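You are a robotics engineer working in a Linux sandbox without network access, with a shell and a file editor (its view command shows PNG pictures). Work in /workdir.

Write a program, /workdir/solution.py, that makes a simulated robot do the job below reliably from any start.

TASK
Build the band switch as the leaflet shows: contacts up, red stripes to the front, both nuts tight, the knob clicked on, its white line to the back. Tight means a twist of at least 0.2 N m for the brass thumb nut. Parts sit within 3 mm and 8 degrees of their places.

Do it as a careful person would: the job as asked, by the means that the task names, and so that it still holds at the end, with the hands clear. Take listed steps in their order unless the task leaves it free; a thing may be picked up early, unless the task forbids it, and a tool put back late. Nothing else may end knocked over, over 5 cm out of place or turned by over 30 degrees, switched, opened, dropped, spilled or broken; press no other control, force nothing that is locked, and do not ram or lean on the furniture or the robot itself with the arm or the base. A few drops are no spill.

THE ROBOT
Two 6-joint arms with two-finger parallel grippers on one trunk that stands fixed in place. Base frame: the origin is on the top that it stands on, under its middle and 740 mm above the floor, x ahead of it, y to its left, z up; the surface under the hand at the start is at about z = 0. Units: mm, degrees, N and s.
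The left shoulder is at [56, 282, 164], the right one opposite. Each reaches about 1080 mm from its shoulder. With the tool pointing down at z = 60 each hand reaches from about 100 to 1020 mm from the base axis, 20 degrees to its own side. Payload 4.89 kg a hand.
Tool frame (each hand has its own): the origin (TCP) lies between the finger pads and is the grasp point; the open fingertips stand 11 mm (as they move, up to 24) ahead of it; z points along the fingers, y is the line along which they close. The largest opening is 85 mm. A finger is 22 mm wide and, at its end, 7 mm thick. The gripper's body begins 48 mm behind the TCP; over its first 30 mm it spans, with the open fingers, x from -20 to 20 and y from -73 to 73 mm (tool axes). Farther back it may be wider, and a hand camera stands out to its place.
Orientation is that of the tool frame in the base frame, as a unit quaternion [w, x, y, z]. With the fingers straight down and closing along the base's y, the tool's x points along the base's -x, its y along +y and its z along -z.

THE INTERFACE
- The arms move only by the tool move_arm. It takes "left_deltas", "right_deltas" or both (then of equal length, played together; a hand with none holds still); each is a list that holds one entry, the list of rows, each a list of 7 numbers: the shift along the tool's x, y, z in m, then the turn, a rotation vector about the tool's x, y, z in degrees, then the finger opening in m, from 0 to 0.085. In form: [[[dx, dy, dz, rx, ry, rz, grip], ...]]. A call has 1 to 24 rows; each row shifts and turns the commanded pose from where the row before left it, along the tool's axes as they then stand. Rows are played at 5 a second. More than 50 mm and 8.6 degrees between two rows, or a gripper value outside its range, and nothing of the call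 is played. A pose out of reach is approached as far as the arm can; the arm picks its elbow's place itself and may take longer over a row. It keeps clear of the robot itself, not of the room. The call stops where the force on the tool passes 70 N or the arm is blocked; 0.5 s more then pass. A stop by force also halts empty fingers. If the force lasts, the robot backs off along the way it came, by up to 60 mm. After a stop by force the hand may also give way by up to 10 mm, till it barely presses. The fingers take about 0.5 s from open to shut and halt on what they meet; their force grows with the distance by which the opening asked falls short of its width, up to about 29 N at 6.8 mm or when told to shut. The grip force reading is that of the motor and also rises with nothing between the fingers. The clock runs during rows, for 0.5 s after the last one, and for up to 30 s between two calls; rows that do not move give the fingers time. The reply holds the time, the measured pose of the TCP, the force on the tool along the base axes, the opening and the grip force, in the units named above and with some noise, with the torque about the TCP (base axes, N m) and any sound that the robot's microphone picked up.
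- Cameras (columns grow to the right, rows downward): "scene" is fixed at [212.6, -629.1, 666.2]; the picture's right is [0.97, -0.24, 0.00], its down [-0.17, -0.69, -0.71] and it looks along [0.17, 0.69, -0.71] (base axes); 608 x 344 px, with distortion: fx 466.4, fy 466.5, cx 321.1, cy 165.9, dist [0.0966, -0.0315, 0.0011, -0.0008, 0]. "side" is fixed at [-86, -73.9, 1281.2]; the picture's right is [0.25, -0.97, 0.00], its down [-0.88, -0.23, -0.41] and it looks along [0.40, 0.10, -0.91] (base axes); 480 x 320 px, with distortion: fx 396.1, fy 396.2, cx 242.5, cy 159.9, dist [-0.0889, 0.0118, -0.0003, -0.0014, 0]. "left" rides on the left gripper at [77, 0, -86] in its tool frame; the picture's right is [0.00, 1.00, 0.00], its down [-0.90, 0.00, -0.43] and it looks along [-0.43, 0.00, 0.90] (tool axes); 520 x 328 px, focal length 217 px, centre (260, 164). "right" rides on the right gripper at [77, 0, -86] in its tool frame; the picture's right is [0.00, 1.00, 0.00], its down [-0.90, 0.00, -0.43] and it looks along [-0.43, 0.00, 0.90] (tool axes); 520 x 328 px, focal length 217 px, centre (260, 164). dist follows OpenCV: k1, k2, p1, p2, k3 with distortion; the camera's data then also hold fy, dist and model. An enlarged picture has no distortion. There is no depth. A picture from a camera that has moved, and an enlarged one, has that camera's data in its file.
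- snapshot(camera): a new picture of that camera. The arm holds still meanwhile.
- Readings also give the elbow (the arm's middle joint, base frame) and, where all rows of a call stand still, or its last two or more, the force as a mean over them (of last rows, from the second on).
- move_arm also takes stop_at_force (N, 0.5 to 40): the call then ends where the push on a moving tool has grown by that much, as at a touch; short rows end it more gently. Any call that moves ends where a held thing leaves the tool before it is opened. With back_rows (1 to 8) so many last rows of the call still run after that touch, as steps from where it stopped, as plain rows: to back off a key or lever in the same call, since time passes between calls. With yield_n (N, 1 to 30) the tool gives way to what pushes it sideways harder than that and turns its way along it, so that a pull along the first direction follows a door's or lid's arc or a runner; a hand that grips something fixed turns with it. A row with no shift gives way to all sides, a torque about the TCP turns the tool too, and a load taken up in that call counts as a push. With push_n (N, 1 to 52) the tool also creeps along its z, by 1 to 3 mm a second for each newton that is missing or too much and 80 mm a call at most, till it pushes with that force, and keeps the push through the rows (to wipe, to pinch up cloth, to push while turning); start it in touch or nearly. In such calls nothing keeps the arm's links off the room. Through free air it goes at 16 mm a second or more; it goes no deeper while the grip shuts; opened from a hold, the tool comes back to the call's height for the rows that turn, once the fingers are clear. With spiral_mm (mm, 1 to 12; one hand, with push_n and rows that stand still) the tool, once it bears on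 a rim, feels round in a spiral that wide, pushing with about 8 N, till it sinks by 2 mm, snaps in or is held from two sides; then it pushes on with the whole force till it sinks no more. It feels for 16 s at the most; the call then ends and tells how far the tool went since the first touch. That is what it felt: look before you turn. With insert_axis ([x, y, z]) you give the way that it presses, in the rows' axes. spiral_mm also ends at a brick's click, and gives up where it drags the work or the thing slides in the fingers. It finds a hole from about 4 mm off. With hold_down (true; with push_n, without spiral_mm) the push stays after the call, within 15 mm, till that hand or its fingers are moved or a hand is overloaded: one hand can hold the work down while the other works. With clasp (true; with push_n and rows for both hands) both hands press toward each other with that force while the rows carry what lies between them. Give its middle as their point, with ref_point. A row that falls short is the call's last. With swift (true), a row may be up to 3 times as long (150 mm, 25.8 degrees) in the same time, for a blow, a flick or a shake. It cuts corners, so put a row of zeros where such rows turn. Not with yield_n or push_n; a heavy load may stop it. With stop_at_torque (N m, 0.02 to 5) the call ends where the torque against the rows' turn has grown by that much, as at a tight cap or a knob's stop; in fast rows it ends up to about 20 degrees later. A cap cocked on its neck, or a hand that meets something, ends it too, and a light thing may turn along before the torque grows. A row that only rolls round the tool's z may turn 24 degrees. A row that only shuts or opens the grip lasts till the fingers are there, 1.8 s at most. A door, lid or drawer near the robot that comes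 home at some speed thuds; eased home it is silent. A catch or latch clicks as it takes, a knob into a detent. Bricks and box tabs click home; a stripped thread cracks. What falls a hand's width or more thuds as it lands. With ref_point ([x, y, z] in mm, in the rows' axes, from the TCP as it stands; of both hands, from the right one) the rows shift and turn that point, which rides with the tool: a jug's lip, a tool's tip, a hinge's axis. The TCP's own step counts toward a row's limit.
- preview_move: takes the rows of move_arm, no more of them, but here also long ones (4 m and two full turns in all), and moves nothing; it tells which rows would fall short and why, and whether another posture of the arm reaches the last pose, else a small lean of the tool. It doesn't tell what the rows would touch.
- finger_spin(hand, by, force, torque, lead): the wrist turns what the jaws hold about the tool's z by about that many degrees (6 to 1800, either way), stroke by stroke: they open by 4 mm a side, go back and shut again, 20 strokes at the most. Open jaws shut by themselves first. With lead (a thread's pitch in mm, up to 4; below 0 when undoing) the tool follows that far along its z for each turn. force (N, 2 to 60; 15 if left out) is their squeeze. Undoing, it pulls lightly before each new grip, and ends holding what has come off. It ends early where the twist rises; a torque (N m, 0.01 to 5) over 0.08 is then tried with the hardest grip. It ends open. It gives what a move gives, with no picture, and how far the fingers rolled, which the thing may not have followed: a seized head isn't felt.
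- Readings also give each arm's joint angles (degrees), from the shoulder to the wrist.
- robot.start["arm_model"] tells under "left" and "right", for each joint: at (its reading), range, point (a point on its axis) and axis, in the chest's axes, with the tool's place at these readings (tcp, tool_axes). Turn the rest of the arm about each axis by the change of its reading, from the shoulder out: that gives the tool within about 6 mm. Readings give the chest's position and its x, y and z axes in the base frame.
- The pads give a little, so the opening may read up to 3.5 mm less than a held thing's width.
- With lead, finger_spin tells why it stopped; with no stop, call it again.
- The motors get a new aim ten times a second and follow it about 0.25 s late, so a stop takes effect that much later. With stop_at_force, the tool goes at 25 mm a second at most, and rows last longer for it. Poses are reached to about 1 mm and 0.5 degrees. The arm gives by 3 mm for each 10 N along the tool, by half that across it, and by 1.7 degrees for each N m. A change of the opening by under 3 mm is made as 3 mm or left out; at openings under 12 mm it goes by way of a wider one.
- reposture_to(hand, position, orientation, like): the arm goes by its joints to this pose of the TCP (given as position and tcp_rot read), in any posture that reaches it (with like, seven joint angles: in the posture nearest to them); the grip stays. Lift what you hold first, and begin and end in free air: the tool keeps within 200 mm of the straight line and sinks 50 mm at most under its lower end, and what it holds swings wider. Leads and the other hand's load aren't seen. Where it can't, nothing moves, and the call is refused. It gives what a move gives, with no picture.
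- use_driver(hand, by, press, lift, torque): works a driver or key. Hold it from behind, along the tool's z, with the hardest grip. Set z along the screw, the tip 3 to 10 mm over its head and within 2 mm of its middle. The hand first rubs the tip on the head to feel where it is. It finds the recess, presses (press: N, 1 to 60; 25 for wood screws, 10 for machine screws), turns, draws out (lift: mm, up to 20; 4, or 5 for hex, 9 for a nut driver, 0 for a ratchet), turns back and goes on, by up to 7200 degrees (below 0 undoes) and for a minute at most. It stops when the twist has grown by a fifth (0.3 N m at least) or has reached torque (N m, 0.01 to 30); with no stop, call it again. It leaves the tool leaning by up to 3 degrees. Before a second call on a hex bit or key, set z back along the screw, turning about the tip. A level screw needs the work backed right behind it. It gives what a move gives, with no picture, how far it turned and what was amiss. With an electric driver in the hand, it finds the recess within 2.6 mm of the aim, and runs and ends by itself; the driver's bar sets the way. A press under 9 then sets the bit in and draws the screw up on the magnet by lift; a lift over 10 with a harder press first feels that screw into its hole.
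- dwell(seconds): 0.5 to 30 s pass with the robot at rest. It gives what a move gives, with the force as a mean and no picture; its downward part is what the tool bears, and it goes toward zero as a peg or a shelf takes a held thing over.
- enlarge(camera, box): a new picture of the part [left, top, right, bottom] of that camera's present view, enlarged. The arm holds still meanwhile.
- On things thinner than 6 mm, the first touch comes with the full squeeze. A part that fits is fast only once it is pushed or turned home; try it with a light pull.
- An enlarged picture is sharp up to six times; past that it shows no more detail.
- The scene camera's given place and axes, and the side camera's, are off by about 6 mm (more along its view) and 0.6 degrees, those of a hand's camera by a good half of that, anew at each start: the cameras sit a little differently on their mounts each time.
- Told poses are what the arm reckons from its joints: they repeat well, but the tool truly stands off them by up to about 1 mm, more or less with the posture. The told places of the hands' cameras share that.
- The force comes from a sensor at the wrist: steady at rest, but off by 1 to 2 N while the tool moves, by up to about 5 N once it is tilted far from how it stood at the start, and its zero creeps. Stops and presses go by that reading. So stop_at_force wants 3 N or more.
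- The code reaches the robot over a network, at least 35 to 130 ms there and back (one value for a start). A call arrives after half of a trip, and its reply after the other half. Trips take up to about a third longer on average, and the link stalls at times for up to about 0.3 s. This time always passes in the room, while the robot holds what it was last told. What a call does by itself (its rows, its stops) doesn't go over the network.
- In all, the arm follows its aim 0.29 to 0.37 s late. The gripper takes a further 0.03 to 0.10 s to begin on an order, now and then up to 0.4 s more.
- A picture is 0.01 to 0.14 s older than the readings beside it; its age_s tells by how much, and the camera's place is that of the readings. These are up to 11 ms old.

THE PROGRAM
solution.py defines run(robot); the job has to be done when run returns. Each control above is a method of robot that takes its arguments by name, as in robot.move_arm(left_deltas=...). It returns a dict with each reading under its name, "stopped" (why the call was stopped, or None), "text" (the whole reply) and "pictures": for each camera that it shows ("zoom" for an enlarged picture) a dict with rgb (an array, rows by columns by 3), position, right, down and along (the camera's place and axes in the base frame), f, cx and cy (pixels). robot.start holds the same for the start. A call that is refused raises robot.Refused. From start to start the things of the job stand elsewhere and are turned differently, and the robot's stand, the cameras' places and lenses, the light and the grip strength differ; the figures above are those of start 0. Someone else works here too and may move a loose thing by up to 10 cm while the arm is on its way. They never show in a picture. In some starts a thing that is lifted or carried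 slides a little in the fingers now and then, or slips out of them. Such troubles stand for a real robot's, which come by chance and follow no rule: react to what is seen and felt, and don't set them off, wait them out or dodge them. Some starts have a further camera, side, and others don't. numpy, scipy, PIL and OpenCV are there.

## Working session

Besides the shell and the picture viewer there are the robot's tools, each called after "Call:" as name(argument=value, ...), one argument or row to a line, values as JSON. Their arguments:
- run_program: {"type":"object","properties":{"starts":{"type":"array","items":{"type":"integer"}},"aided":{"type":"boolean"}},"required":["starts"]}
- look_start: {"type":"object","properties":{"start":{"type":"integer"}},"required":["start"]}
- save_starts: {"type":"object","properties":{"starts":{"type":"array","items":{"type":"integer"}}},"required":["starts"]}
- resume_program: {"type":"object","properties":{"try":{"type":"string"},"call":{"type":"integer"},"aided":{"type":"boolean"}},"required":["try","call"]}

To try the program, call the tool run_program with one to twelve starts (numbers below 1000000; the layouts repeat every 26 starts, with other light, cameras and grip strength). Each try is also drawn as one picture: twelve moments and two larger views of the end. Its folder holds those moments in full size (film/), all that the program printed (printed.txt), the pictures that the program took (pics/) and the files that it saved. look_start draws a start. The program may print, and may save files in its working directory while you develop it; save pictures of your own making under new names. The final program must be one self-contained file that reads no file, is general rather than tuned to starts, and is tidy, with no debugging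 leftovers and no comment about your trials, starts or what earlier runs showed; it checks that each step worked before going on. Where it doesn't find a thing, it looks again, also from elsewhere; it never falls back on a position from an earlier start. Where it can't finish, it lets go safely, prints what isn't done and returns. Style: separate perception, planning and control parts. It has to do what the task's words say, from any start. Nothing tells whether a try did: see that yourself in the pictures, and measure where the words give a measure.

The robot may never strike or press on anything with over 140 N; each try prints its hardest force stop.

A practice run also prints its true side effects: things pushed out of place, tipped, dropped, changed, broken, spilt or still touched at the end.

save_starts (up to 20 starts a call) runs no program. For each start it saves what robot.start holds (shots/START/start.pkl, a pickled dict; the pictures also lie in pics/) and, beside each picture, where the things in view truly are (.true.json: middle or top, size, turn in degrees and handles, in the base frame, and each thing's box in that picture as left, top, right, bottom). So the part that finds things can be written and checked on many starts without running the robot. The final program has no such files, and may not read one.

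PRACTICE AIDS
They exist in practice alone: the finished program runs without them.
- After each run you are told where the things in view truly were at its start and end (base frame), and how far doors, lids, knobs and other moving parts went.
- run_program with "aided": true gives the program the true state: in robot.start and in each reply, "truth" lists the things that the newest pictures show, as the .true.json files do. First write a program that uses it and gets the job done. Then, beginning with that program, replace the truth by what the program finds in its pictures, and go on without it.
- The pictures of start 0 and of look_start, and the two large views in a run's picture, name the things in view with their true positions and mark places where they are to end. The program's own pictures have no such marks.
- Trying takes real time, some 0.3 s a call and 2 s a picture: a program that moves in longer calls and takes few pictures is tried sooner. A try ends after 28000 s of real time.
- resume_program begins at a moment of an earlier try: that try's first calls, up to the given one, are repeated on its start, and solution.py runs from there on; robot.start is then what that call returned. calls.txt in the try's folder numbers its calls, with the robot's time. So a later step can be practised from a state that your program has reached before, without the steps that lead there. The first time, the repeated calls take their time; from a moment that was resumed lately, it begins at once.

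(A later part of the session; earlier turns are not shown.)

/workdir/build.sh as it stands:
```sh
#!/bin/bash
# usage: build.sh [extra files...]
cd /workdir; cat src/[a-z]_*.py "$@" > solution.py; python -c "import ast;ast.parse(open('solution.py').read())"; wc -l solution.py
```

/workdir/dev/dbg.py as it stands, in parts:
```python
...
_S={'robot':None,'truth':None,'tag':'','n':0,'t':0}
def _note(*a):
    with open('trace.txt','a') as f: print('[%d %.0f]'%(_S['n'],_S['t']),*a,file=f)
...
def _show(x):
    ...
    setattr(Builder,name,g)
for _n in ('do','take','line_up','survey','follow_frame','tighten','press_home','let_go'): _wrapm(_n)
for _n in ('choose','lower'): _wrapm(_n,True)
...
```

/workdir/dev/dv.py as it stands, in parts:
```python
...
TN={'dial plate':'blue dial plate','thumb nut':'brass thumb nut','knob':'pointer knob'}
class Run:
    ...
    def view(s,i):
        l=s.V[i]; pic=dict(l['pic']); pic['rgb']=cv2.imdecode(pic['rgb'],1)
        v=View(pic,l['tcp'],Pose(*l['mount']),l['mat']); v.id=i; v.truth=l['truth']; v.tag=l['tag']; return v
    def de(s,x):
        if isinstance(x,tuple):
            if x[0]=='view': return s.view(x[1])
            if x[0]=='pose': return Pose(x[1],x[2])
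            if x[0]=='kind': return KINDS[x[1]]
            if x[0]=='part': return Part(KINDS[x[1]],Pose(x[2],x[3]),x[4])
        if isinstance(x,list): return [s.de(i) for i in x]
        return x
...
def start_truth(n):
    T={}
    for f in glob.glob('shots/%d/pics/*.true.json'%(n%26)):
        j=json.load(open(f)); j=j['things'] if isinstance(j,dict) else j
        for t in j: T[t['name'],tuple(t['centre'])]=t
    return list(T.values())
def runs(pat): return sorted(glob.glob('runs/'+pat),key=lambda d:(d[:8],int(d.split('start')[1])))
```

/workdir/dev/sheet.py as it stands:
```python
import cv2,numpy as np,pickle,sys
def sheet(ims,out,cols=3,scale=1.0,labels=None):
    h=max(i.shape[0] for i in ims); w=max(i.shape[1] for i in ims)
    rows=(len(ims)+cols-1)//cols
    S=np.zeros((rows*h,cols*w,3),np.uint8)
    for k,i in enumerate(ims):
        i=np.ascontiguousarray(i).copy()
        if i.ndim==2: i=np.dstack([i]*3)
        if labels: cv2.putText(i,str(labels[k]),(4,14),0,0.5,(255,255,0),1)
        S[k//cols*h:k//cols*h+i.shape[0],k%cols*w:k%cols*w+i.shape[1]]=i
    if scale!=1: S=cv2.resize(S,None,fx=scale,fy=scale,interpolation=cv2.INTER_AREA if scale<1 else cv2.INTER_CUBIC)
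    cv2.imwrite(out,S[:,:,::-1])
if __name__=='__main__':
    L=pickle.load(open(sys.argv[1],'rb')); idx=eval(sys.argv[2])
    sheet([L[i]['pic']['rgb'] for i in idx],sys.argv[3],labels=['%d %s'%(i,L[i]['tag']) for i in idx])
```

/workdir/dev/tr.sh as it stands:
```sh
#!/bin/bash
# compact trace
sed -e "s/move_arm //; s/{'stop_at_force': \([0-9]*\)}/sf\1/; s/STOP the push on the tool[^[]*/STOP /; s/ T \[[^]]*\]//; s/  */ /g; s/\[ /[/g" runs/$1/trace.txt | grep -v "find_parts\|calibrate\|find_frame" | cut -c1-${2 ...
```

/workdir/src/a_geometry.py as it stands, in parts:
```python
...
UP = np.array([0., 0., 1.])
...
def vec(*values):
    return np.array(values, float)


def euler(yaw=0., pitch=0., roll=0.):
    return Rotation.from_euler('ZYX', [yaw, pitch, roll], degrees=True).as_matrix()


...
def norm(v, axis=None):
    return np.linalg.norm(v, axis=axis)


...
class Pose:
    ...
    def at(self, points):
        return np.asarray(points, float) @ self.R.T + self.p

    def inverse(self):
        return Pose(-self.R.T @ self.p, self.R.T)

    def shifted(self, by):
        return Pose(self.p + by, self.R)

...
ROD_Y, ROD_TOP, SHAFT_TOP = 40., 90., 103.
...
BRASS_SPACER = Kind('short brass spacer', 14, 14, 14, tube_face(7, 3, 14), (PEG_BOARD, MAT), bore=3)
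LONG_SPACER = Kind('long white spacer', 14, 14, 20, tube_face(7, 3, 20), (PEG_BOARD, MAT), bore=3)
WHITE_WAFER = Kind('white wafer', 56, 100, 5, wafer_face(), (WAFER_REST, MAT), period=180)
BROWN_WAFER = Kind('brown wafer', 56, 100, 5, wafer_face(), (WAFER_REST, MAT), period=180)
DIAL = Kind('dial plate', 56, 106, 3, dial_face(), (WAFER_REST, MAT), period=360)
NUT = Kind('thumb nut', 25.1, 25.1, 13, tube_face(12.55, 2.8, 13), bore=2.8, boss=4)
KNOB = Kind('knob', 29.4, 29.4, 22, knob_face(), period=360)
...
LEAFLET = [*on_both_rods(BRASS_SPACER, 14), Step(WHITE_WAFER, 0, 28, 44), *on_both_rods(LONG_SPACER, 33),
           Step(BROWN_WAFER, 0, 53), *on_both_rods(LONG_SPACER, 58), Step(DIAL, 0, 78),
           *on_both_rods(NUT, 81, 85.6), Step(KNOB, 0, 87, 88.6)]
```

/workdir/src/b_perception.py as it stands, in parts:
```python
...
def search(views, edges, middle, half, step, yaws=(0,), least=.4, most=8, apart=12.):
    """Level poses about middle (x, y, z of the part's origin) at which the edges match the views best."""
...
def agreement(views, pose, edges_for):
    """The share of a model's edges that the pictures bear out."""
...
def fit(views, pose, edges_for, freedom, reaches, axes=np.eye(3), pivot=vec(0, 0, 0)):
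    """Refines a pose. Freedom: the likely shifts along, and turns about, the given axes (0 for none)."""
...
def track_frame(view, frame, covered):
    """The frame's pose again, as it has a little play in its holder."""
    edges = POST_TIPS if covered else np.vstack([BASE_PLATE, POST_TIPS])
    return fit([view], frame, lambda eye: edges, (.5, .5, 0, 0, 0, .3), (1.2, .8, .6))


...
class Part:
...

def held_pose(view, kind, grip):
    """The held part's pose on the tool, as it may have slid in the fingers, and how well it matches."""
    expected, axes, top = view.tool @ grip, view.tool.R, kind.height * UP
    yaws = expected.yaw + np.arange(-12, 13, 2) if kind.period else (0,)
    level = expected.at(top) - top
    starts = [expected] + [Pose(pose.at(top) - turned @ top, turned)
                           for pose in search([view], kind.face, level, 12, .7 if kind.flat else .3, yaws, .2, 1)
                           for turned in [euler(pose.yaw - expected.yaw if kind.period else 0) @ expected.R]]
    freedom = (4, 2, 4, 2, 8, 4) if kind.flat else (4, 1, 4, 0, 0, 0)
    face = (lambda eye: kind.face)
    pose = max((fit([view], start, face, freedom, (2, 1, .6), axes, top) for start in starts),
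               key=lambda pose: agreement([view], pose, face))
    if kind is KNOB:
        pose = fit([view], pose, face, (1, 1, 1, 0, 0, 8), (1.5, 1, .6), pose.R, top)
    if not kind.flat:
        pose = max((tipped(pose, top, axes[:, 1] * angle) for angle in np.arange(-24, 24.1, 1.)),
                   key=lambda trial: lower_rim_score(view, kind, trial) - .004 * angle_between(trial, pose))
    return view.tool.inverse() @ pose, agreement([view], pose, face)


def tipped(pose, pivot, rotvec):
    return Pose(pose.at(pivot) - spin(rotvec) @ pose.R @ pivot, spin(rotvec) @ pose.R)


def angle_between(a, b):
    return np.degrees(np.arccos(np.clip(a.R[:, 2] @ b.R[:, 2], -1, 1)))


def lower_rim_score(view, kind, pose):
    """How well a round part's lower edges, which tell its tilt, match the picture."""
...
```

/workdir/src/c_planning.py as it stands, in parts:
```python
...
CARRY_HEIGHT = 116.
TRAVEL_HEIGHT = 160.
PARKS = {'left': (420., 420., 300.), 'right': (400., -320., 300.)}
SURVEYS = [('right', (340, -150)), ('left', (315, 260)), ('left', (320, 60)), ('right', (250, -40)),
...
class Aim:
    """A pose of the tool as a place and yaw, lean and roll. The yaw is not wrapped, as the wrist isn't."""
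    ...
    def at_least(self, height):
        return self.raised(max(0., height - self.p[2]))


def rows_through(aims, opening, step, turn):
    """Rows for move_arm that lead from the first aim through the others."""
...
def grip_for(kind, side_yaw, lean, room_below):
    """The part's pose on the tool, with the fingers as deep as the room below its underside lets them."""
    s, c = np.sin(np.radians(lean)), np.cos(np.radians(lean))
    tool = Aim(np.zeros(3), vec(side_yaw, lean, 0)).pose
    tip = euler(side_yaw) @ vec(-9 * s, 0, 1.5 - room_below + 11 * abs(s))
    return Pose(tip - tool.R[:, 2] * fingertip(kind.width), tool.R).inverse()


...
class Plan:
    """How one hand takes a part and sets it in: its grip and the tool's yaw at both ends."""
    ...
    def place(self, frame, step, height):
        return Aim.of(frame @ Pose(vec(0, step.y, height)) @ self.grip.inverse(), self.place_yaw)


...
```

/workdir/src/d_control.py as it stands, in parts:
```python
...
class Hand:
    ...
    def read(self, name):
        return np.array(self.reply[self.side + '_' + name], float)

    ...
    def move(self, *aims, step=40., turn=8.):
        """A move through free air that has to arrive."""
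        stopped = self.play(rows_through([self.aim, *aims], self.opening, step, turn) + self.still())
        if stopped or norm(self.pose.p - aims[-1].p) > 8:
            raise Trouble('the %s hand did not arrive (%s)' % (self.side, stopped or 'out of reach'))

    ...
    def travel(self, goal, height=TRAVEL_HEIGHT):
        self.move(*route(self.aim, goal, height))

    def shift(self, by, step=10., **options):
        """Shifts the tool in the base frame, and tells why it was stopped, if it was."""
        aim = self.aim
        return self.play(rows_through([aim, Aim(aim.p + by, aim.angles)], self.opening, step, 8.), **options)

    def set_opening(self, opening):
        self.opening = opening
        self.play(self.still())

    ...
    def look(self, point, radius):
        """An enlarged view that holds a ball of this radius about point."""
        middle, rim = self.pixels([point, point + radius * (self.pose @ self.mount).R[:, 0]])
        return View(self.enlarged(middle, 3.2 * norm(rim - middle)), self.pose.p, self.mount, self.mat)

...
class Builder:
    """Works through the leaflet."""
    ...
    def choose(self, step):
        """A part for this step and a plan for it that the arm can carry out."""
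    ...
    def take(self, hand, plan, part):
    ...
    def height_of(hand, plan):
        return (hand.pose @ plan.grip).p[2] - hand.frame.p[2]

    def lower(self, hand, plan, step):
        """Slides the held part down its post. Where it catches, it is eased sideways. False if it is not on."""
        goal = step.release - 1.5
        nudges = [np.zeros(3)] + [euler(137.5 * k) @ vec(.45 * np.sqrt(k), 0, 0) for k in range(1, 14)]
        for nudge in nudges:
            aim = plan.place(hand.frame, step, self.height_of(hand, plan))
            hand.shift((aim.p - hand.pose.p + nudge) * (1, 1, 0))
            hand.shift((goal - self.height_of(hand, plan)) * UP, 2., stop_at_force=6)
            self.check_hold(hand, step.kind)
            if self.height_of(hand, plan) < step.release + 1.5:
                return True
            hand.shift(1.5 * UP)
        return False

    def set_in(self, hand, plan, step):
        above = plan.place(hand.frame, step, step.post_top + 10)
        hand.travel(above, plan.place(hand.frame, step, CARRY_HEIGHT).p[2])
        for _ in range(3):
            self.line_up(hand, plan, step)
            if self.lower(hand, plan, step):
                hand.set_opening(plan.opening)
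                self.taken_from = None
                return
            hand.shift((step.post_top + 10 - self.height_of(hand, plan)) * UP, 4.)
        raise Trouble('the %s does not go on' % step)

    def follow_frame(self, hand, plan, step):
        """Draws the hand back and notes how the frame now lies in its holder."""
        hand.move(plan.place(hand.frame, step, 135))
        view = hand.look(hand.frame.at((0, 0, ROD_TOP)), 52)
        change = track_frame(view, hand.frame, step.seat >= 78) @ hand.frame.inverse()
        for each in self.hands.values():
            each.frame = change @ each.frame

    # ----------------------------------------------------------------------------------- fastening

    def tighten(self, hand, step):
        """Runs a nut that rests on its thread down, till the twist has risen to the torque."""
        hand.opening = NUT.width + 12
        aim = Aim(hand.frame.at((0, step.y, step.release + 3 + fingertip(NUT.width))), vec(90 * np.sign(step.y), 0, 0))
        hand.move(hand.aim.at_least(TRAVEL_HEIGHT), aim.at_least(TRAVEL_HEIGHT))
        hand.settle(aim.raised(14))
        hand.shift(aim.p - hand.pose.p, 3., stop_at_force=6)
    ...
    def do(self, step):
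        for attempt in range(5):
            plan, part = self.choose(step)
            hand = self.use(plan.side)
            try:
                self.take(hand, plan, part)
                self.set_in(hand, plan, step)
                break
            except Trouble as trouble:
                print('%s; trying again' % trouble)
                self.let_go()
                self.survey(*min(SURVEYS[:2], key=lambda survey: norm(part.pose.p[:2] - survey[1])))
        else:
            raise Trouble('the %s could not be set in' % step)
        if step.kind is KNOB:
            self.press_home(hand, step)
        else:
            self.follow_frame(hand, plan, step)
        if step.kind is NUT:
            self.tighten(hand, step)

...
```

View /workdir/pics/a.png

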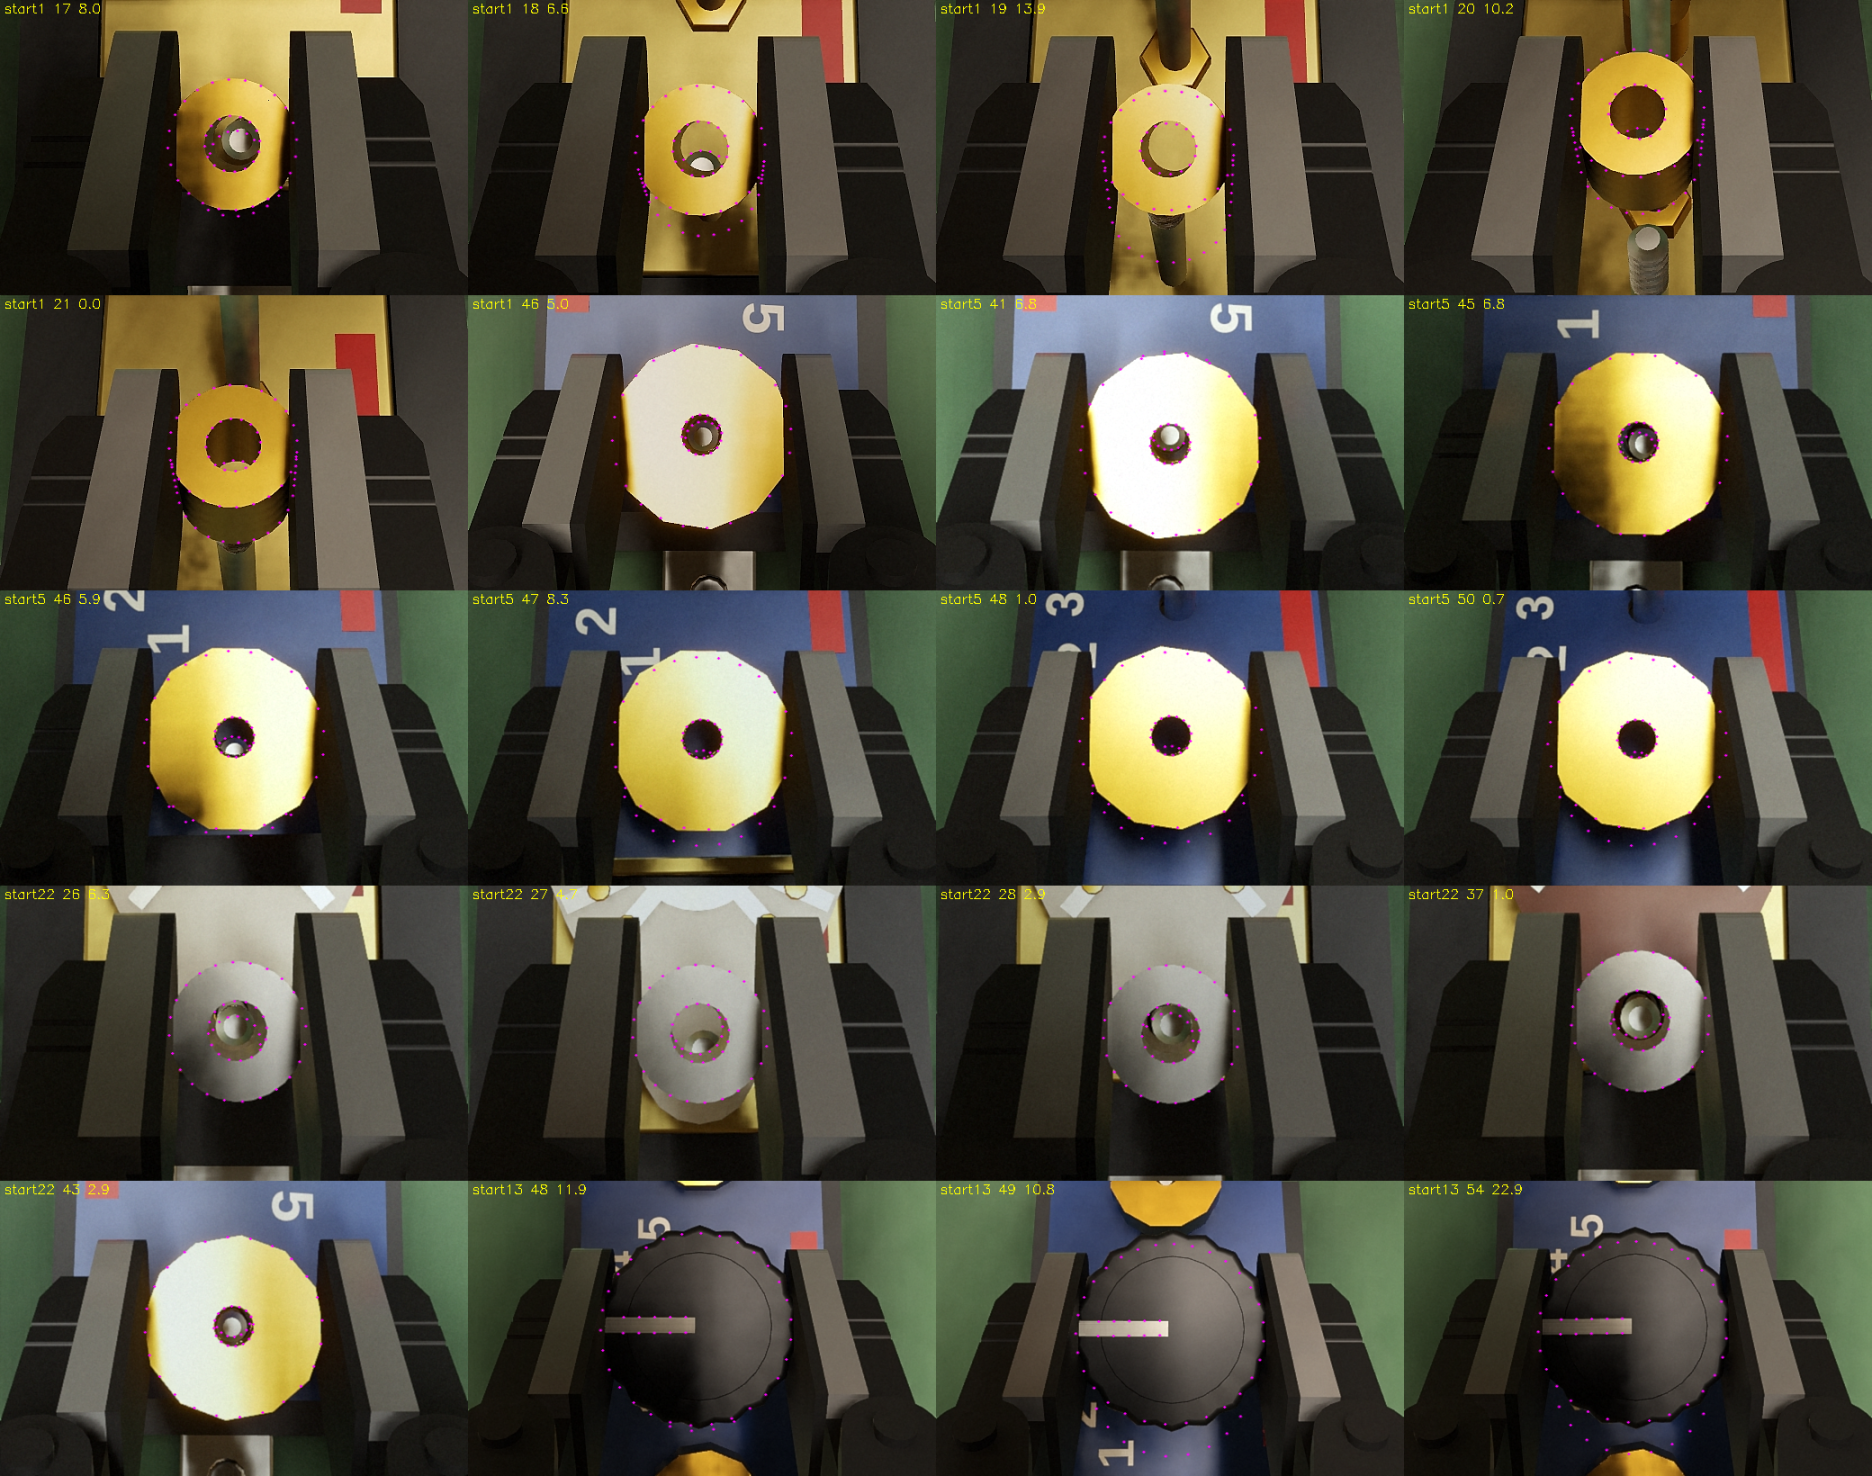

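```bash
cd /workdir; cat > dev/t6.py <<'E'
from dv import *
for d in runs(sys.argv[1]):
    R=Run(d); out=[]; lastk=None;n=0
    for l in R.L:
        if l['what']=='look_closely': first=True
        if l['what']=='held_pose' and first:
            first=False; a=R.de(l['args']); v,k,g=a; e=v.tool@g; mid=e.at(k.height/2*UP)
            c=[t for t in v.truth if t['name']==TN.get(k.name,k.name)]
            if not c: out.append('%s ?'%k.name[:5]); continue
            t=min(c,key=lambda t:norm(vec(*t['centre'])-mid)); dd=vec(*t['centre'])-mid
            if norm(dd)>1.7 or t['tilt']>1: out.append('v%d %s %s tilt %s'%(v.id,k.name[:5],dd.round(1),t['tilt']))
            n+=1
    print(d,n,out)
E
PYTHONPATH=$PYTHONPATH:dev python dev/t6.py '014*'; cat > dev/v1.py <<'E'
from dv import *
R=Run('runs/014_start1')
for i in range(44,66):
    l=R.V[i]; print(i,l['n'],l['tag'],[(t['name'][:5],t['centre'],t['tilt']) for t in l['truth'] if t['name'] in('blue dial plate','brass thumb nut','switch frame','pointer knob') and t['centre'][2]>30])
sheet([R.view(i).rgb for i in (52,54,55,56,61,62)],'pics/a.png')
E
PYTHONPATH=$PYTHONPATH:dev python dev/v1.py;  dev/tr.sh 014_start1 150 | sed -n '/DO knob/,$p' | sed 's/STOP.*/STOP/' | sed -n '6,12p'; grep finger_spin runs/014_start1/trace.txt | cut -c100-330
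```

```text
runs/014_start1 16 []
runs/014_start5 17 []
runs/014_start6 5 []
runs/014_start8 13 ['v17 short [ 0.2  1.4 -0.4] tilt 2', 'v29 brown [ 0.2  1.1 -1.4] tilt 0']
runs/014_start13 14 ['v20 white [ 0.3 -3.6  1.1] tilt 1', 'v48 knob [ 0.8 -0.7  1.7] tilt 0']
runs/014_start22 16 []
44 310 follow_frame dial plate [('blue ', [299.0, 50.0, 79.0], 0), ('switc', [300.0, 50.0, 55.0], 0)]
45 314 take thumb nut [('blue ', [299.0, 50.0, 79.0], 0), ('switc', [300.0, 50.0, 55.0], 0)]
46 322 line_up thumb nut [('blue ', [299.0, 50.0, 79.0], 0), ('brass', [300.0, 11.0, 108.0], 0), ('switc', [300.0, 50.0, 55.0], 0)]
47 326 line_up thumb nut [('blue ', [299.0, 50.0, 79.0], 0), ('brass', [300.0, 10.0, 105.0], 5), ('switc', [300.0, 50.0, 55.0], 0)]
48 330 line_up thumb nut [('blue ', [299.0, 50.0, 79.0], 0), ('brass', [300.0, 10.0, 104.0], 0), ('switc', [300.0, 50.0, 55.0], 0)]
49 338 follow_frame thumb nut [('blue ', [299.0, 50.0, 79.0], 0), ('brass', [300.0, 10.0, 92.0], 0), ('switc', [300.0, 50.0, 55.0], 0)]
50 350 take thumb nut [('blue ', [300.0, 50.0, 79.0], 0), ('brass', [300.0, 10.0, 87.0], 0), ('switc', [300.0, 50.0, 55.0], 0)]
51 358 line_up thumb nut [('blue ', [300.0, 50.0, 79.0], 0), ('brass', [300.0, 10.0, 87.0], 0), ('brass', [300.0, 89.0, 107.0], 1), ('switc', [300.0, 50.0, 55.0], 0)]
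52 366 follow_frame thumb nut [('blue ', [300.0, 50.0, 79.0], 0), ('brass', [300.0, 10.0, 87.0], 0), ('brass', [299.0, 90.0, 92.0], 0), ('switc', [299.0, 50.0, 55.0], 0)]
53 378 take knob [('blue ', [300.0, 50.0, 79.0], 0), ('brass', [301.0, 10.0, 87.0], 0), ('brass', [300.0, 90.0, 87.0], 0), ('switc', [300.0, 50.0, 55.0], 0)]
54 386 line_up knob [('blue ', [300.0, 50.0, 79.0], 0), ('brass', [301.0, 10.0, 87.0], 0), ('brass', [300.0, 90.0, 87.0], 0), ('point', [300.0, 50.0, 124.0], 0), ('switc', [300.0, 50.0, 55.0], 0)]
55 390 line_up knob [('blue ', [300.0, 50.0, 79.0], 0), ('brass', [301.0, 10.0, 87.0], 0), ('brass', [300.0, 90.0, 87.0], 0), ('point', [298.0, 50.0, 123.0], 6), ('switc', [300.0, 50.0, 55.0], 0)]
56 437 line_up knob [('blue ', [301.0, 53.0, 82.0], 4), ('brass', [300.0, 13.0, 88.0], 4), ('brass', [300.0, 92.0, 93.0], 4), ('point', [300.0, 51.0, 126.0], 5), ('switc', [300.0, 54.0, 58.0], 4)]
57 484 line_up knob [('blue ', [300.0, 52.0, 82.0], 4), ('brass', [299.0, 12.0, 88.0], 4), ('brass', [299.0, 92.0, 93.0], 4), ('point', [300.0, 51.0, 124.0], 5), ('switc', [299.0, 54.0, 58.0], 4)]
58 540 survey knob [('blue ', [300.0, 52.0, 82.0], 4), ('brass', [300.0, 11.0, 88.0], 4), ('brass', [300.0, 91.0, 93.0], 4)]
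59 546 survey knob [('blue ', [300.0, 52.0, 82.0], 4), ('brass', [300.0, 11.0, 88.0], 4), ('brass', [300.0, 91.0, 93.0], 4), ('switc', [300.0, 53.0, 58.0], 3)]
60 549 take knob [('blue ', [300.0, 52.0, 82.0], 4), ('brass', [300.0, 11.0, 88.0], 4), ('brass', [300.0, 91.0, 93.0], 4), ('switc', [300.0, 53.0, 58.0], 3)]
61 555 line_up knob [('blue ', [300.0, 52.0, 82.0], 4), ('brass', [300.0, 11.0, 88.0], 4), ('brass', [300.0, 91.0, 93.0], 4), ('point', [300.0, 50.0, 124.0], 0), ('switc', [300.0, 53.0, 58.0], 3)]
62 559 line_up knob [('blue ', [300.0, 52.0, 82.0], 4), ('brass', [300.0, 11.0, 88.0], 4), ('brass', [300.0, 91.0, 93.0], 4), ('point', [299.0, 50.0, 123.0], 6), ('switc', [300.0, 53.0, 58.0], 3)]
63 606 line_up knob [('blue ', [300.0, 53.0, 82.0], 4), ('brass', [300.0, 12.0, 88.0], 4), ('brass', [300.0, 92.0, 93.0], 4), ('point', [300.0, 50.0, 124.0], 6), ('switc', [300.0, 54.0, 58.0], 4)]
64 653 line_up knob [('blue ', [301.0, 53.0, 82.0], 4), ('brass', [301.0, 12.0, 88.0], 4), ('brass', [300.0, 92.0, 93.0], 4), ('point', [300.0, 50.0, 125.0], 6), ('switc', [300.0, 54.0, 58.0], 4)]
65 709 survey knob [('blue ', [300.0, 53.0, 82.0], 4), ('brass', [300.0, 12.0, 88.0], 4), ('brass', [300.0, 92.0, 93.0], 4)]
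[390 861] held v55 knob shift [-0.03 0.07 0.21] turn [0.01 0. -0.55] q 0.66
[395 867] right sf6 p [298.4, 57.0, 130.9] F [-1.0, -1.6, 2.9] gap 30.0 25.6 STOP
[398 870] right sf6 p [298.3, 57.2, 130.9] F [-1.3, -1.4, 2.6] gap 30.0 26.0 STOP
[401 873] right sf6 p [299.1, 57.1, 131.0] F [-1.1, -1.4, 2.4] gap 30.0 25.8 STOP
[404 876] right sf6 p [299.2, 57.2, 130.9] F [-1.2, -1.4, 2.5] gap 30.0 25.9 STOP
[407 879] right sf6 p [298.4, 57.3, 131.0] F [-1.2, -1.4, 2.3] gap 30.0 26.3 STOP
[410 882] right sf6 p [299.4, 56.3, 130.1] F [-1.1, -1.4, 1.6] gap 30.0 26.1 STOP
.8} p [299.8, 10.6, 108.9] F [0.2, -0.1, 0.8] T [0.03, 0.02, 0.01] gap 36.0 0.1    920.0
.8} p [300.8, 10.0, 106.4] F [-0.1, -0.4, 0.7] T [0.04, 0.0, 0.0] gap 35.6 0.1    1080.0
.8} p [299.8, 9.9, 105.5] F [0.4, -0.5, 0.7] T [0.08, 0.06, -0.01] gap 36.0 0.0 STOP the twist at the wrist rose to the torque asked for  182.0
.8} p [300.4, 90.0, 110.2] F [0.0, -0.5, 0.9] T [0.08, -0.01, 0.01] gap 38.4 0.0    1090.0
.8} p [299.2, 90.1, 108.3] F [0.2, -0.9, 0.9] T [0.12, 0.0, 0.0] gap 38.4 0.0    900.0
.8} p [299.6, 89.3, 107.7] F [0.3, -0.7, 1.0] T [0.1, 0.04, 0.01] gap 38.8 0.1 STOP the twist at the wrist rose to the torque asked for  203.0
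```

View /workdir/pics/a.png

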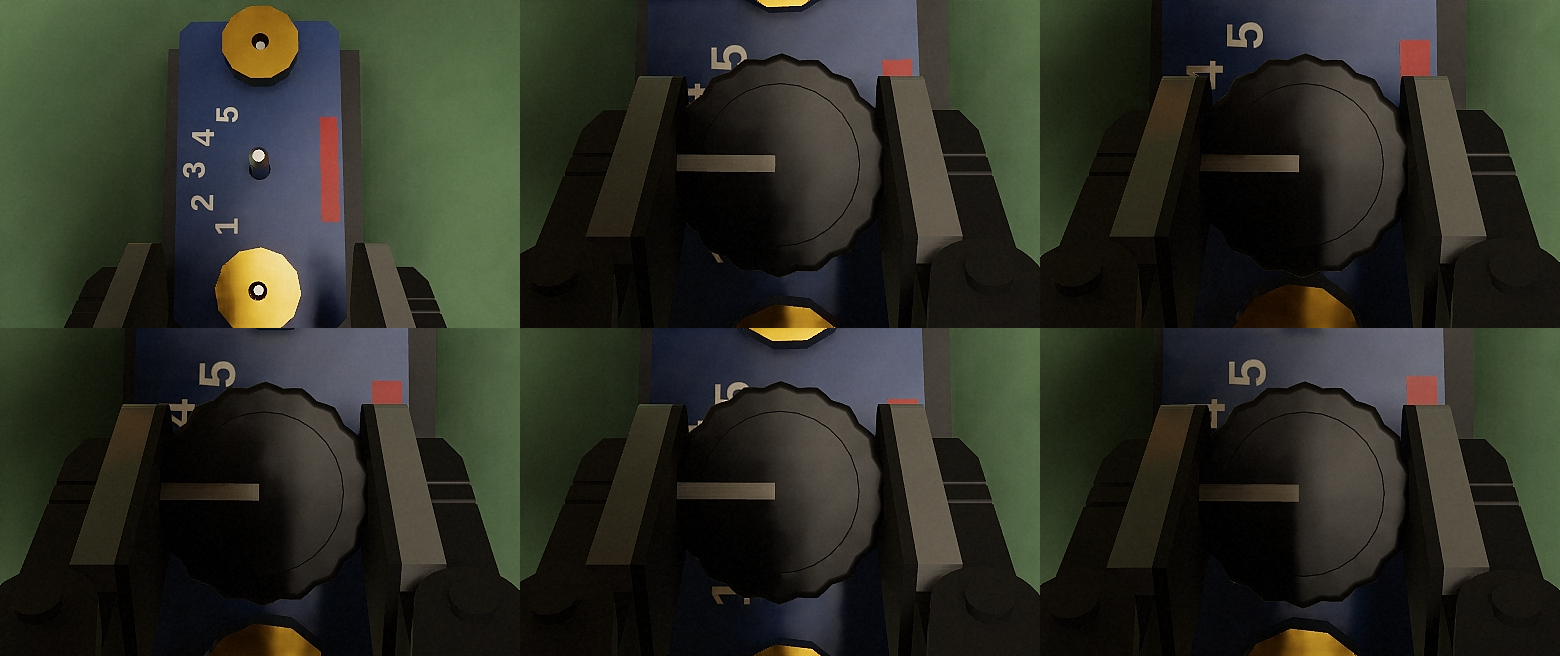

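```bash
cd /workdir; grep preview runs/014_start6/trace.txt | head -1; cat > dev/x_reach.py <<'E'

def _build(self):
    for hand in self.hands.values():
        hand.travel(Aim(vec(*PARKS[hand.side]), np.zeros(3)), 340)
    t=[t for t in self.robot.start['truth'] if t['name']=='brown wafer'][0]
    part=Part(BROWN_WAFER,Pose(vec(*t['centre'][:2],18),euler(t['yaw']+90)))
    for side in ('left','right'):
      hand=self.hands[side]
      if side=='right': self.hands['left'].move(Aim(vec(560,330,480),vec(0,0,0))); hand.move(Aim(vec(330,60,250),vec(0,0,0)))
      for yaw in (t['yaw'],t['yaw']+180):
        for lean in (-55,-45,-35,-20,0,20,35,45,55,62):
            plan=Plan(side,grip_for(BROWN_WAFER,-90,lean,9),72,yaw,-90); a=plan.take(part)
            rows=rows_through([hand.aim,Aim(vec(350,300,250),a.angles),a.at_least(160),a],72,400,60)
            x=self.robot.preview_move(**{side+'_deltas':[rows]})['text']
            _note(side,yaw,lean,len(rows),x[:420])
Builder.build=_build
E
./build.sh dev/dbg.py dev/x_reach.py
```

```text
[170 260]     preview left hand would fall short: row 5, 6 (row 5: the arm would meet the robot's body; short by 83.0 mm and 0.0 degrees; another posture of the arm reaches
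1140 solution.py
```

Call:
run_program(
  starts=[6],
  aided=true,
)

```text
start 6: the program ran to its end; ended at 16 s after 44 calls; force stops 0; side effects: none; picture: runs/015_start6/film.png
truly, at the start (base frame, mm): white wafer middle [309.0, 304.0, 21.0], turned -123.0 degrees; brown wafer middle [235.0, 351.0, 21.0], turned -123.0 degrees; blue dial plate middle [383.0, 256.0, 20.0], turned -123.0 degrees; long white spacer middle [457.0, -106.0, 18.0], turned -101.0 degrees; short brass spacer middle [447.0, -155.0, 15.0], turned -101.0 degrees; long white spacer middle [437.0, -204.0, 18.0], turned -101.0 degrees; long white spacer middle [403.0, -95.0, 18.0], turned -101.0 degrees; short brass spacer middle [393.0, -144.0, 15.0], turned -101.0 degrees; long white spacer middle [384.0, -193.0, 18.0], turned -101.0 degrees; brass thumb nut middle [318.0, -85.0, 7.0], turned -96.0 degrees; brass thumb nut middle [233.0, -71.0, 7.0], turned -73.0 degrees; pointer knob middle [248.0, -171.0, 11.0], turned -54.0 degrees; leaflet middle [628.0, 50.0, 133.0], turned -90.0 degrees; peg board middle [420.0, -149.0, 9.0], turned -101.0 degrees; wafer rest middle [309.0, 304.0, 9.0], turned -123.0 degrees; switch frame middle [300.0, 50.0, 55.0], turned -90.0 degrees
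truly, at the end (base frame, mm): white wafer middle [309.0, 304.0, 21.0], turned -123.0 degrees; brown wafer middle [235.0, 351.0, 21.0], turned -123.0 degrees; blue dial plate middle [383.0, 256.0, 20.0], turned -123.0 degrees; long white spacer middle [457.0, -106.0, 18.0], turned -101.0 degrees; short brass spacer middle [447.0, -155.0, 15.0], turned -101.0 degrees; long white spacer middle [437.0, -204.0, 18.0], turned -101.0 degrees; long white spacer middle [403.0, -95.0, 18.0], turned -101.0 degrees; short brass spacer middle [393.0, -144.0, 15.0], turned -101.0 degrees; long white spacer middle [384.0, -193.0, 18.0], turned -101.0 degrees; brass thumb nut middle [318.0, -85.0, 7.0], turned -96.0 degrees; brass thumb nut middle [233.0, -71.0, 7.0], turned -73.0 degrees; pointer knob middle [248.0, -171.0, 11.0], turned -54.0 degrees; switch frame middle [300.0, 50.0, 55.0], turned -90.0 degrees; leaflet middle [628.0, 50.0, 133.0], turned -90.0 degrees; peg board middle [420.0, -149.0, 9.0], turned -101.0 degrees; wafer rest middle [309.0, 304.0, 9.0], turned -123.0 degrees
The band switch is built.
```

```bash
cd /workdir; grep -v "  preview" runs/015_start6/trace.txt | sed 's/hand would fall short//; s/the arm would meet//g; s/another posture of the arm reaches/OTHER/; s/^\[[0-9 ]*\]//' | cut -c1-230
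```

```text
 left -123.0 -55 5 left : row 4, 5 (row 4:  the robot's body; short by 39.0 mm and 0.0 degrees; OTHER the last pose)
 left -123.0 -45 5 left : row 4, 5 (row 4:  the robot's body; short by 37.0 mm and 0.0 degrees; OTHER the last pose)
 left -123.0 -35 5 left : row 4, 5 (row 4:  the robot's body; short by 34.0 mm and 0.0 degrees; OTHER the last pose)
 left -123.0 -20 5 left : row 4, 5 (row 4:  the robot's body; short by 23.0 mm and 0.0 degrees; no clear posture reaches the last pose from here; it does with the tool turned by [8.0, 12.0, -5.0] degrees about the base axes)
 left -123.0 0 5 left : row 5 (row 5:  the robot's body; short by 89.0 mm and 0.0 degrees; no clear posture reaches the last pose from here; it does with the tool turned by [8.0, 13.0, 0.0] degrees about the base axes)
 left -123.0 20 5 left : row 5 (row 5:  the robot's body; short by 74.0 mm and 0.0 degrees; OTHER the last pose)
 left -123.0 35 5 left : row 5 (row 5:  the robot's body; short by 85.0 mm and 0.0 degrees; OTHER the last pose)
 left -123.0 45 5 left : row 5 (row 5:  the robot's body; short by 83.0 mm and 0.0 degrees; OTHER the last pose)
 left -123.0 55 5 left : row 5 (row 5:  the robot's body; short by 70.0 mm and 0.0 degrees; no clear posture reaches the last pose from here; it does with the tool turned by [5.0, 7.0, 12.0] degrees about the base axes)
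 left -123.0 62 6 left : row 6 (row 6:  the robot's body; short by 52.0 mm and 0.0 degrees; no clear posture reaches the last pose from here; it does with the tool turned by [4.0, 6.0, 13.0] degrees about the base axes)
 left 57.0 -55 4 left : row 4 (row 4:  the robot's body; short by 70.0 mm and 0.0 degrees; no clear posture reaches the last pose from here; it does with the tool turned by [-12.0, 1.0, -9.0] degrees about the base axes)
 left 57.0 -45 4 left : row 4 (row 4:  the robot's body; short by 81.0 mm and 0.0 degrees; OTHER the last pose)
 left 57.0 -35 4 left : row 4 (row 4:  the robot's body; short by 85.0 mm and 0.0 degrees; OTHER the last pose)
 left 57.0 -20 4 left : row 4 (row 4:  the robot's body; short by 74.0 mm and 0.0 degrees; OTHER the last pose)
 left 57.0 0 3 left : row 3 (row 3:  the robot's body; short by 108.0 mm and 0.0 degrees; no clear posture reaches the last pose from here; it does with the tool turned by [-3.0, 15.0, 0.0] degrees about the base axes)
 left 57.0 20 4 left : row 3, 4 (row 3:  the robot's body; short by 23.0 mm and 0.0 degrees; no clear posture reaches the last pose from here; it does with the tool turned by [-3.0, 14.0, -4.0] degrees about the base axes)
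 left 57.0 35 4 left : row 3, 4 (row 3:  the robot's body; short by 34.0 mm and 0.0 degrees; no clear posture reaches the last pose from here; it does with the tool turned by [-13.0, 8.0, 0.0] degrees about the base axes)
 left 57.0 45 4 left : row 3, 4 (row 3:  the robot's body; short by 37.0 mm and 0.0 degrees; no clear posture reaches the last pose from here; it does with the tool turned by [-13.0, 8.0, 0.0] degrees about the base axes)
 left 57.0 55 4 left : row 3, 4 (row 3:  the robot's body; short by 39.0 mm and 0.0 degrees; OTHER the last pose)
 left 57.0 62 4 left : row 3, 4 (row 3:  the robot's body; short by 38.0 mm and 0.0 degrees; OTHER the last pose)
 right -123.0 -55 5 right : row 3, 4, 5 (row 3: joint 3 at its end (1 is at the shoulder); short by 74.0 mm and 41.0 degrees; no clear posture reaches the last pose from here)
 right -123.0 -45 5 right : row 3, 4, 5 (row 3: joint 3 at its end (1 is at the shoulder); short by 63.0 mm and 34.0 degrees; no clear posture reaches the last pose from here)
 right -123.0 -35 5 right : row 3, 4, 5 (row 3: joint 3 at its end (1 is at the shoulder); short by 48.0 mm and 25.0 degrees; no clear posture reaches the last pose from here; it does with the tool turned by [27.0, 3.0, -12.0] deg
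 right -123.0 -20 5 right : row 3, 4, 5 (row 3: joint 3, 6 at its end (1 is at the shoulder); short by 11.0 mm and 6.0 degrees; OTHER the last pose)
 right -123.0 0 5 right : row 3, 4, 5 (row 3: joint 6 at its end (1 is at the shoulder); short by 10.0 mm and 5.0 degrees; OTHER the last pose)
 right -123.0 20 5 right : row 3, 4, 5 (row 3: joint 6 at its end (1 is at the shoulder); short by 9.0 mm and 5.0 degrees; no clear posture reaches the last pose from here; it does with the tool turned by [8.0, 12.0, 5.0] degrees 
 right -123.0 35 5 right : row 3, 4, 5 (row 3: joint 6 at its end (1 is at the shoulder); short by 10.0 mm and 5.0 degrees; no clear posture reaches the last pose from here; it does with the tool turned by [7.0, 10.0, 9.0] degrees
 right -123.0 45 5 right : row 3, 4, 5 (row 3: joint 6 at its end (1 is at the shoulder); short by 10.0 mm and 6.0 degrees; no clear posture reaches the last pose from here; it does with the tool turned by [6.0, 9.0, 11.0] degrees
 right -123.0 55 5 right : row 3, 4, 5 (row 3: joint 6 at its end (1 is at the shoulder); short by 11.0 mm and 6.0 degrees; no clear posture reaches the last pose from here; it does with the tool turned by [5.0, 7.0, 12.0] degrees
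 right -123.0 62 6 right : row 4, 5, 6 (row 4: joint 6 at its end (1 is at the shoulder); short by 11.0 mm and 7.0 degrees; no clear posture reaches the last pose from here; it does with the tool turned by [4.0, 6.0, 13.0] degrees
 right 57.0 -55 4 right : row 3, 4 (row 3:  the other arm; short by 24.0 mm and 0.0 degrees; no clear posture reaches the last pose from here; it does with the tool turned by [-6.0, 11.0, 9.0] degrees about the base axes)
 right 57.0 -45 4 right : row 3, 4 (row 3:  the other arm; short by 11.0 mm and 0.0 degrees; no clear posture reaches the last pose from here; it does with the tool turned by [-5.0, 12.0, 8.0] degrees about the base axes)
 right 57.0 -35 4 right : row 4 (row 4:  the other arm; short by 98.0 mm and 0.0 degrees; no clear posture reaches the last pose from here; it does with the tool turned by [-4.0, 13.0, 6.0] degrees about the base axes)
 right 57.0 -20 4 right : row 4 (row 4:  the other arm; short by 24.0 mm and 0.0 degrees; no clear posture reaches the last pose from here; it does with the tool turned by [-13.0, 8.0, 0.0] degrees about the base axes)
 right 57.0 0 3 every row is in reach
 right 57.0 20 4 right : row 2, 3 (row 2: joint 3 at its end (1 is at the shoulder); short by 9.0 mm and 2.0 degrees; OTHER the last pose)
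 right 57.0 35 4 right : row 2, 3, 4 (row 2: joint 3 at its end (1 is at the shoulder); short by 47.0 mm and 13.0 degrees; no clear posture reaches the last pose from here; it does with the tool turned by [27.0, 3.0, -12.0] degree
 right 57.0 45 4 right : row 2, 3, 4 (row 2: the arm is stretched; short by 66.0 mm and 19.0 degrees; no clear posture reaches the last pose from here)
 right 57.0 55 4 right : row 2, 3, 4 (row 2: joint 3 at its end (1 is at the shoulder); short by 79.0 mm and 26.0 degrees; no clear posture reaches the last pose from here)
 right 57.0 62 4 right : row 2, 3, 4 (row 2: joint 3 at its end (1 is at the shoulder); short by 87.0 mm and 30.0 degrees; no clear posture reaches the last pose from here)
```

```bash
cd /workdir; python - <<'E'
p='src/b_perception.py'; s=open(p).read()
i=s.index("def held_pose")
s=s[:i]+'''def held_pose(view, kind, grip):
    """The held part's pose on the tool, as it may have slid in the fingers, and how well it matches."""
    expected, top = view.tool @ grip, kind.height * UP
    yaws = expected.yaw + np.arange(-12, 13, 2) if kind.period else (0,)
    starts = [expected]
    for pose in search([view], kind.face, expected.at(top) - top, 12, .7 if kind.flat else .3, yaws, .2, 1):
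        turned = euler(pose.yaw - expected.yaw if kind.period else 0) @ expected.R
        starts.append(Pose(pose.at(top) - turned @ top, turned))

    def face(eye):
        return kind.face

    def refined(pose, rise):
        freedom = (4, 4, rise, 6 * kind.flat, 2 * kind.flat, 6 * bool(kind.period))
        return fit([view], pose, face, freedom, (2, 1, .6), pose.R, top)

    pose = max((refined(start, 4) for start in starts), key=lambda pose: agreement([view], pose, face))
    rise = pose.p[2] - expected.p[2]
    if not kind.flat and abs(rise) < 2:
        sight = pose.at(top) - view.camera.p
        pose = refined(pose.shifted(-rise * sight / sight[2]), 0)
    return view.tool.inverse() @ pose, agreement([view], pose, face)


def angle_between(a, b):
    return np.degrees(np.arccos(np.clip(a.R[:, 2] @ b.R[:, 2], -1, 1)))


'''
open(p,'w').write(s)
p='src/c_planning.py'; s=open(p).read()
s=s.replace("PARKS = {'left': (420., 420., 300.), 'right': (400., -320., 300.)}","PARKS = {'left': (500., 330., 450.), 'right': (400., -320., 330.)}")
open(p,'w').write(s)
p='src/d_control.py'; s=open(p).read()
s=s.replace("if self.height_of(hand, plan) < step.release + 1.5:","if self.height_of(hand, plan) < step.release + 2.2:")
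s=s.replace('''        for nudge in nudges:
''','''        for count, nudge in enumerate(nudges):
''').replace('''            hand.shift(1.5 * UP)
        return False''','''            hand.shift(1.5 * UP)
            if count > 3 and self.height_of(hand, plan) > step.post_top - 2:
                break
        return False''')
i=s.index("    def follow_frame"); j=s.index("    # ----------------------------------------------------------------------------------- fastening")
s=s[:i]+'''    def sight_posts(self, hand, plan, step):
        """Looks at the posts from where the part will be set in, which takes out the arm's own errors."""
        aim = plan.place(hand.frame, step, CARRY_HEIGHT + 6)
        hand.travel(aim, aim.p[2])
        hand.frame = track_frame(hand.look(hand.frame.at((0, step.y / 2, ROD_TOP)), 60), hand.frame, step.seat > 78)

'''+s[j:]
s=s.replace('''                hand.set_opening(plan.opening)
                self.taken_from = None
''','''                hand.set_opening(plan.opening)
                self.taken_from = None
                hand.shift((CARRY_HEIGHT - self.height_of(hand, plan)) * UP, 20.)
''')
s=s.replace('''            try:
                self.take(hand, plan, part)''','''            try:
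                self.sight_posts(hand, plan, step)
                self.take(hand, plan, part)''')
s=s.replace('''        else:
            self.follow_frame(hand, plan, step)
''','')
open(p,'w').write(s)
E
sed -i "s/'follow_frame'/'sight_posts'/" dev/dbg.py
python - <<'E'
import sys; sys.path.insert(0,'/workdir/dev')
import os; os.chdir('/workdir')
from dv import *
L={}
for n in range(26):
    T=start_truth(n); L[n]=[(t['name'],*t['centre'][:2],t['foot_top_z'][0],t['yaw']) for t in T if t['name'] in ('switch frame','white wafer','brown wafer','blue dial plate','long white spacer','short brass spacer','brass thumb nut','pointer knob')]
    if len(L[n])!=13: print(n,len(L[n]))
open('dev/x_reach.py','w').write('''
_L=%r
def _build(self):
    K={k.name:k for k in (BRASS_SPACER,LONG_SPACER,WHITE_WAFER,BROWN_WAFER)}; K.update({'blue dial plate':DIAL,'brass thumb nut':NUT,'pointer knob':KNOB})
    for hand in self.hands.values(): hand.travel(Aim(vec(*PARKS[hand.side]), np.zeros(3)), 340)
    self.use=lambda side:self.hands[side]
    for n,T in _L.items():
        f=[t for t in T if t[0]=='switch frame'][0]; self.frame=Pose(vec(f[1],f[2],0))
        for h in self.hands.values(): h.frame=self.frame
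        self.loose=[Part(K[t[0]],Pose(vec(*t[1:4]),euler(t[4]+90))) for t in T if t[0] in K]; out=[]
        for step in LEAFLET:
            n0=_S['n']
            try:
                plan,part=self.choose(step); self.loose.remove(part)
                if _S['n']-n0>1 or plan.cost>1.2: out.append('%%s %%s (%%d)'%%(step.kind.name[:5],_show(plan),_S['n']-n0))
            except Trouble as e: out.append(str(e))
        _note('LAYOUT',n,*out)
Builder.build=_build
'''%L)
E
./build.sh dev/dbg.py dev/x_reach.py
```

```text
0 12
2 12
3 12
4 12
7 12
8 12
11 12
13 12
16 12
17 12
18 12
19 12
20 12
21 12
24 12
1133 solution.py
```

Call:
run_program(
  starts=[6],
)

```text
start 6: the program ran to its end; ended at 5 s after 2 calls; force stops 0; side effects: none; picture: runs/016_start6/film.png
truly, at the start (base frame, mm): white wafer middle [309.0, 304.0, 21.0], turned -123.0 degrees; brown wafer middle [235.0, 351.0, 21.0], turned -123.0 degrees; blue dial plate middle [383.0, 256.0, 20.0], turned -123.0 degrees; long white spacer middle [457.0, -106.0, 18.0], turned -101.0 degrees; short brass spacer middle [447.0, -155.0, 15.0], turned -101.0 degrees; long white spacer middle [437.0, -204.0, 18.0], turned -101.0 degrees; long white spacer middle [403.0, -95.0, 18.0], turned -101.0 degrees; short brass spacer middle [393.0, -144.0, 15.0], turned -101.0 degrees; long white spacer middle [384.0, -193.0, 18.0], turned -101.0 degrees; brass thumb nut middle [318.0, -85.0, 7.0], turned -96.0 degrees; brass thumb nut middle [233.0, -71.0, 7.0], turned -73.0 degrees; pointer knob middle [248.0, -171.0, 11.0], turned -54.0 degrees; leaflet middle [628.0, 50.0, 133.0], turned -90.0 degrees; peg board middle [420.0, -149.0, 9.0], turned -101.0 degrees; wafer rest middle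 [309.0, 304.0, 9.0], turned -123.0 degrees; switch frame middle [300.0, 50.0, 55.0], turned -90.0 degrees
truly, at the end (base frame, mm): white wafer middle [309.0, 304.0, 21.0], turned -123.0 degrees; brown wafer middle [235.0, 351.0, 21.0], turned -123.0 degrees; blue dial plate middle [383.0, 256.0, 20.0], turned -123.0 degrees; long white spacer middle [457.0, -106.0, 18.0], turned -101.0 degrees; short brass spacer middle [447.0, -155.0, 15.0], turned -101.0 degrees; long white spacer middle [437.0, -204.0, 18.0], turned -101.0 degrees; long white spacer middle [403.0, -95.0, 18.0], turned -101.0 degrees; short brass spacer middle [393.0, -144.0, 15.0], turned -101.0 degrees; long white spacer middle [384.0, -193.0, 18.0], turned -101.0 degrees; brass thumb nut middle [318.0, -85.0, 7.0], turned -96.0 degrees; brass thumb nut middle [233.0, -71.0, 7.0], turned -73.0 degrees; pointer knob middle [248.0, -171.0, 11.0], turned -54.0 degrees; peg board middle [420.0, -149.0, 9.0], turned -101.0 degrees
Traceback (most recent call last):
  File "solution.py", line 1114, in run
    try: _run(_R(robot))
         ~~~~^^^^^^^^^^^
  File "solution.py", line 1028, in run
    builder.build()
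    ~~~~~~~~~~~~~^^
  File "solution.py", line 1123, in _build
    f=[t for t in T if t[0]=='switch frame'][0]; self.frame=Pose(vec(f[1],f[2],0))
      ~~~~~~~~~~~~~~~~~~~~~~~~~~~~~~~~~~~~~~^^^
IndexError: list index out of range
```

```bash
cd /workdir; grep "LAYOUT" runs/016_start6/trace.txt | sed 's/^\[[0-9 ]*\] LAYOUT//; s/take //g; s/place //g; s/cost /c/g; s/lean /l/g' | cut -c1-230
```

```text
(no output)
```

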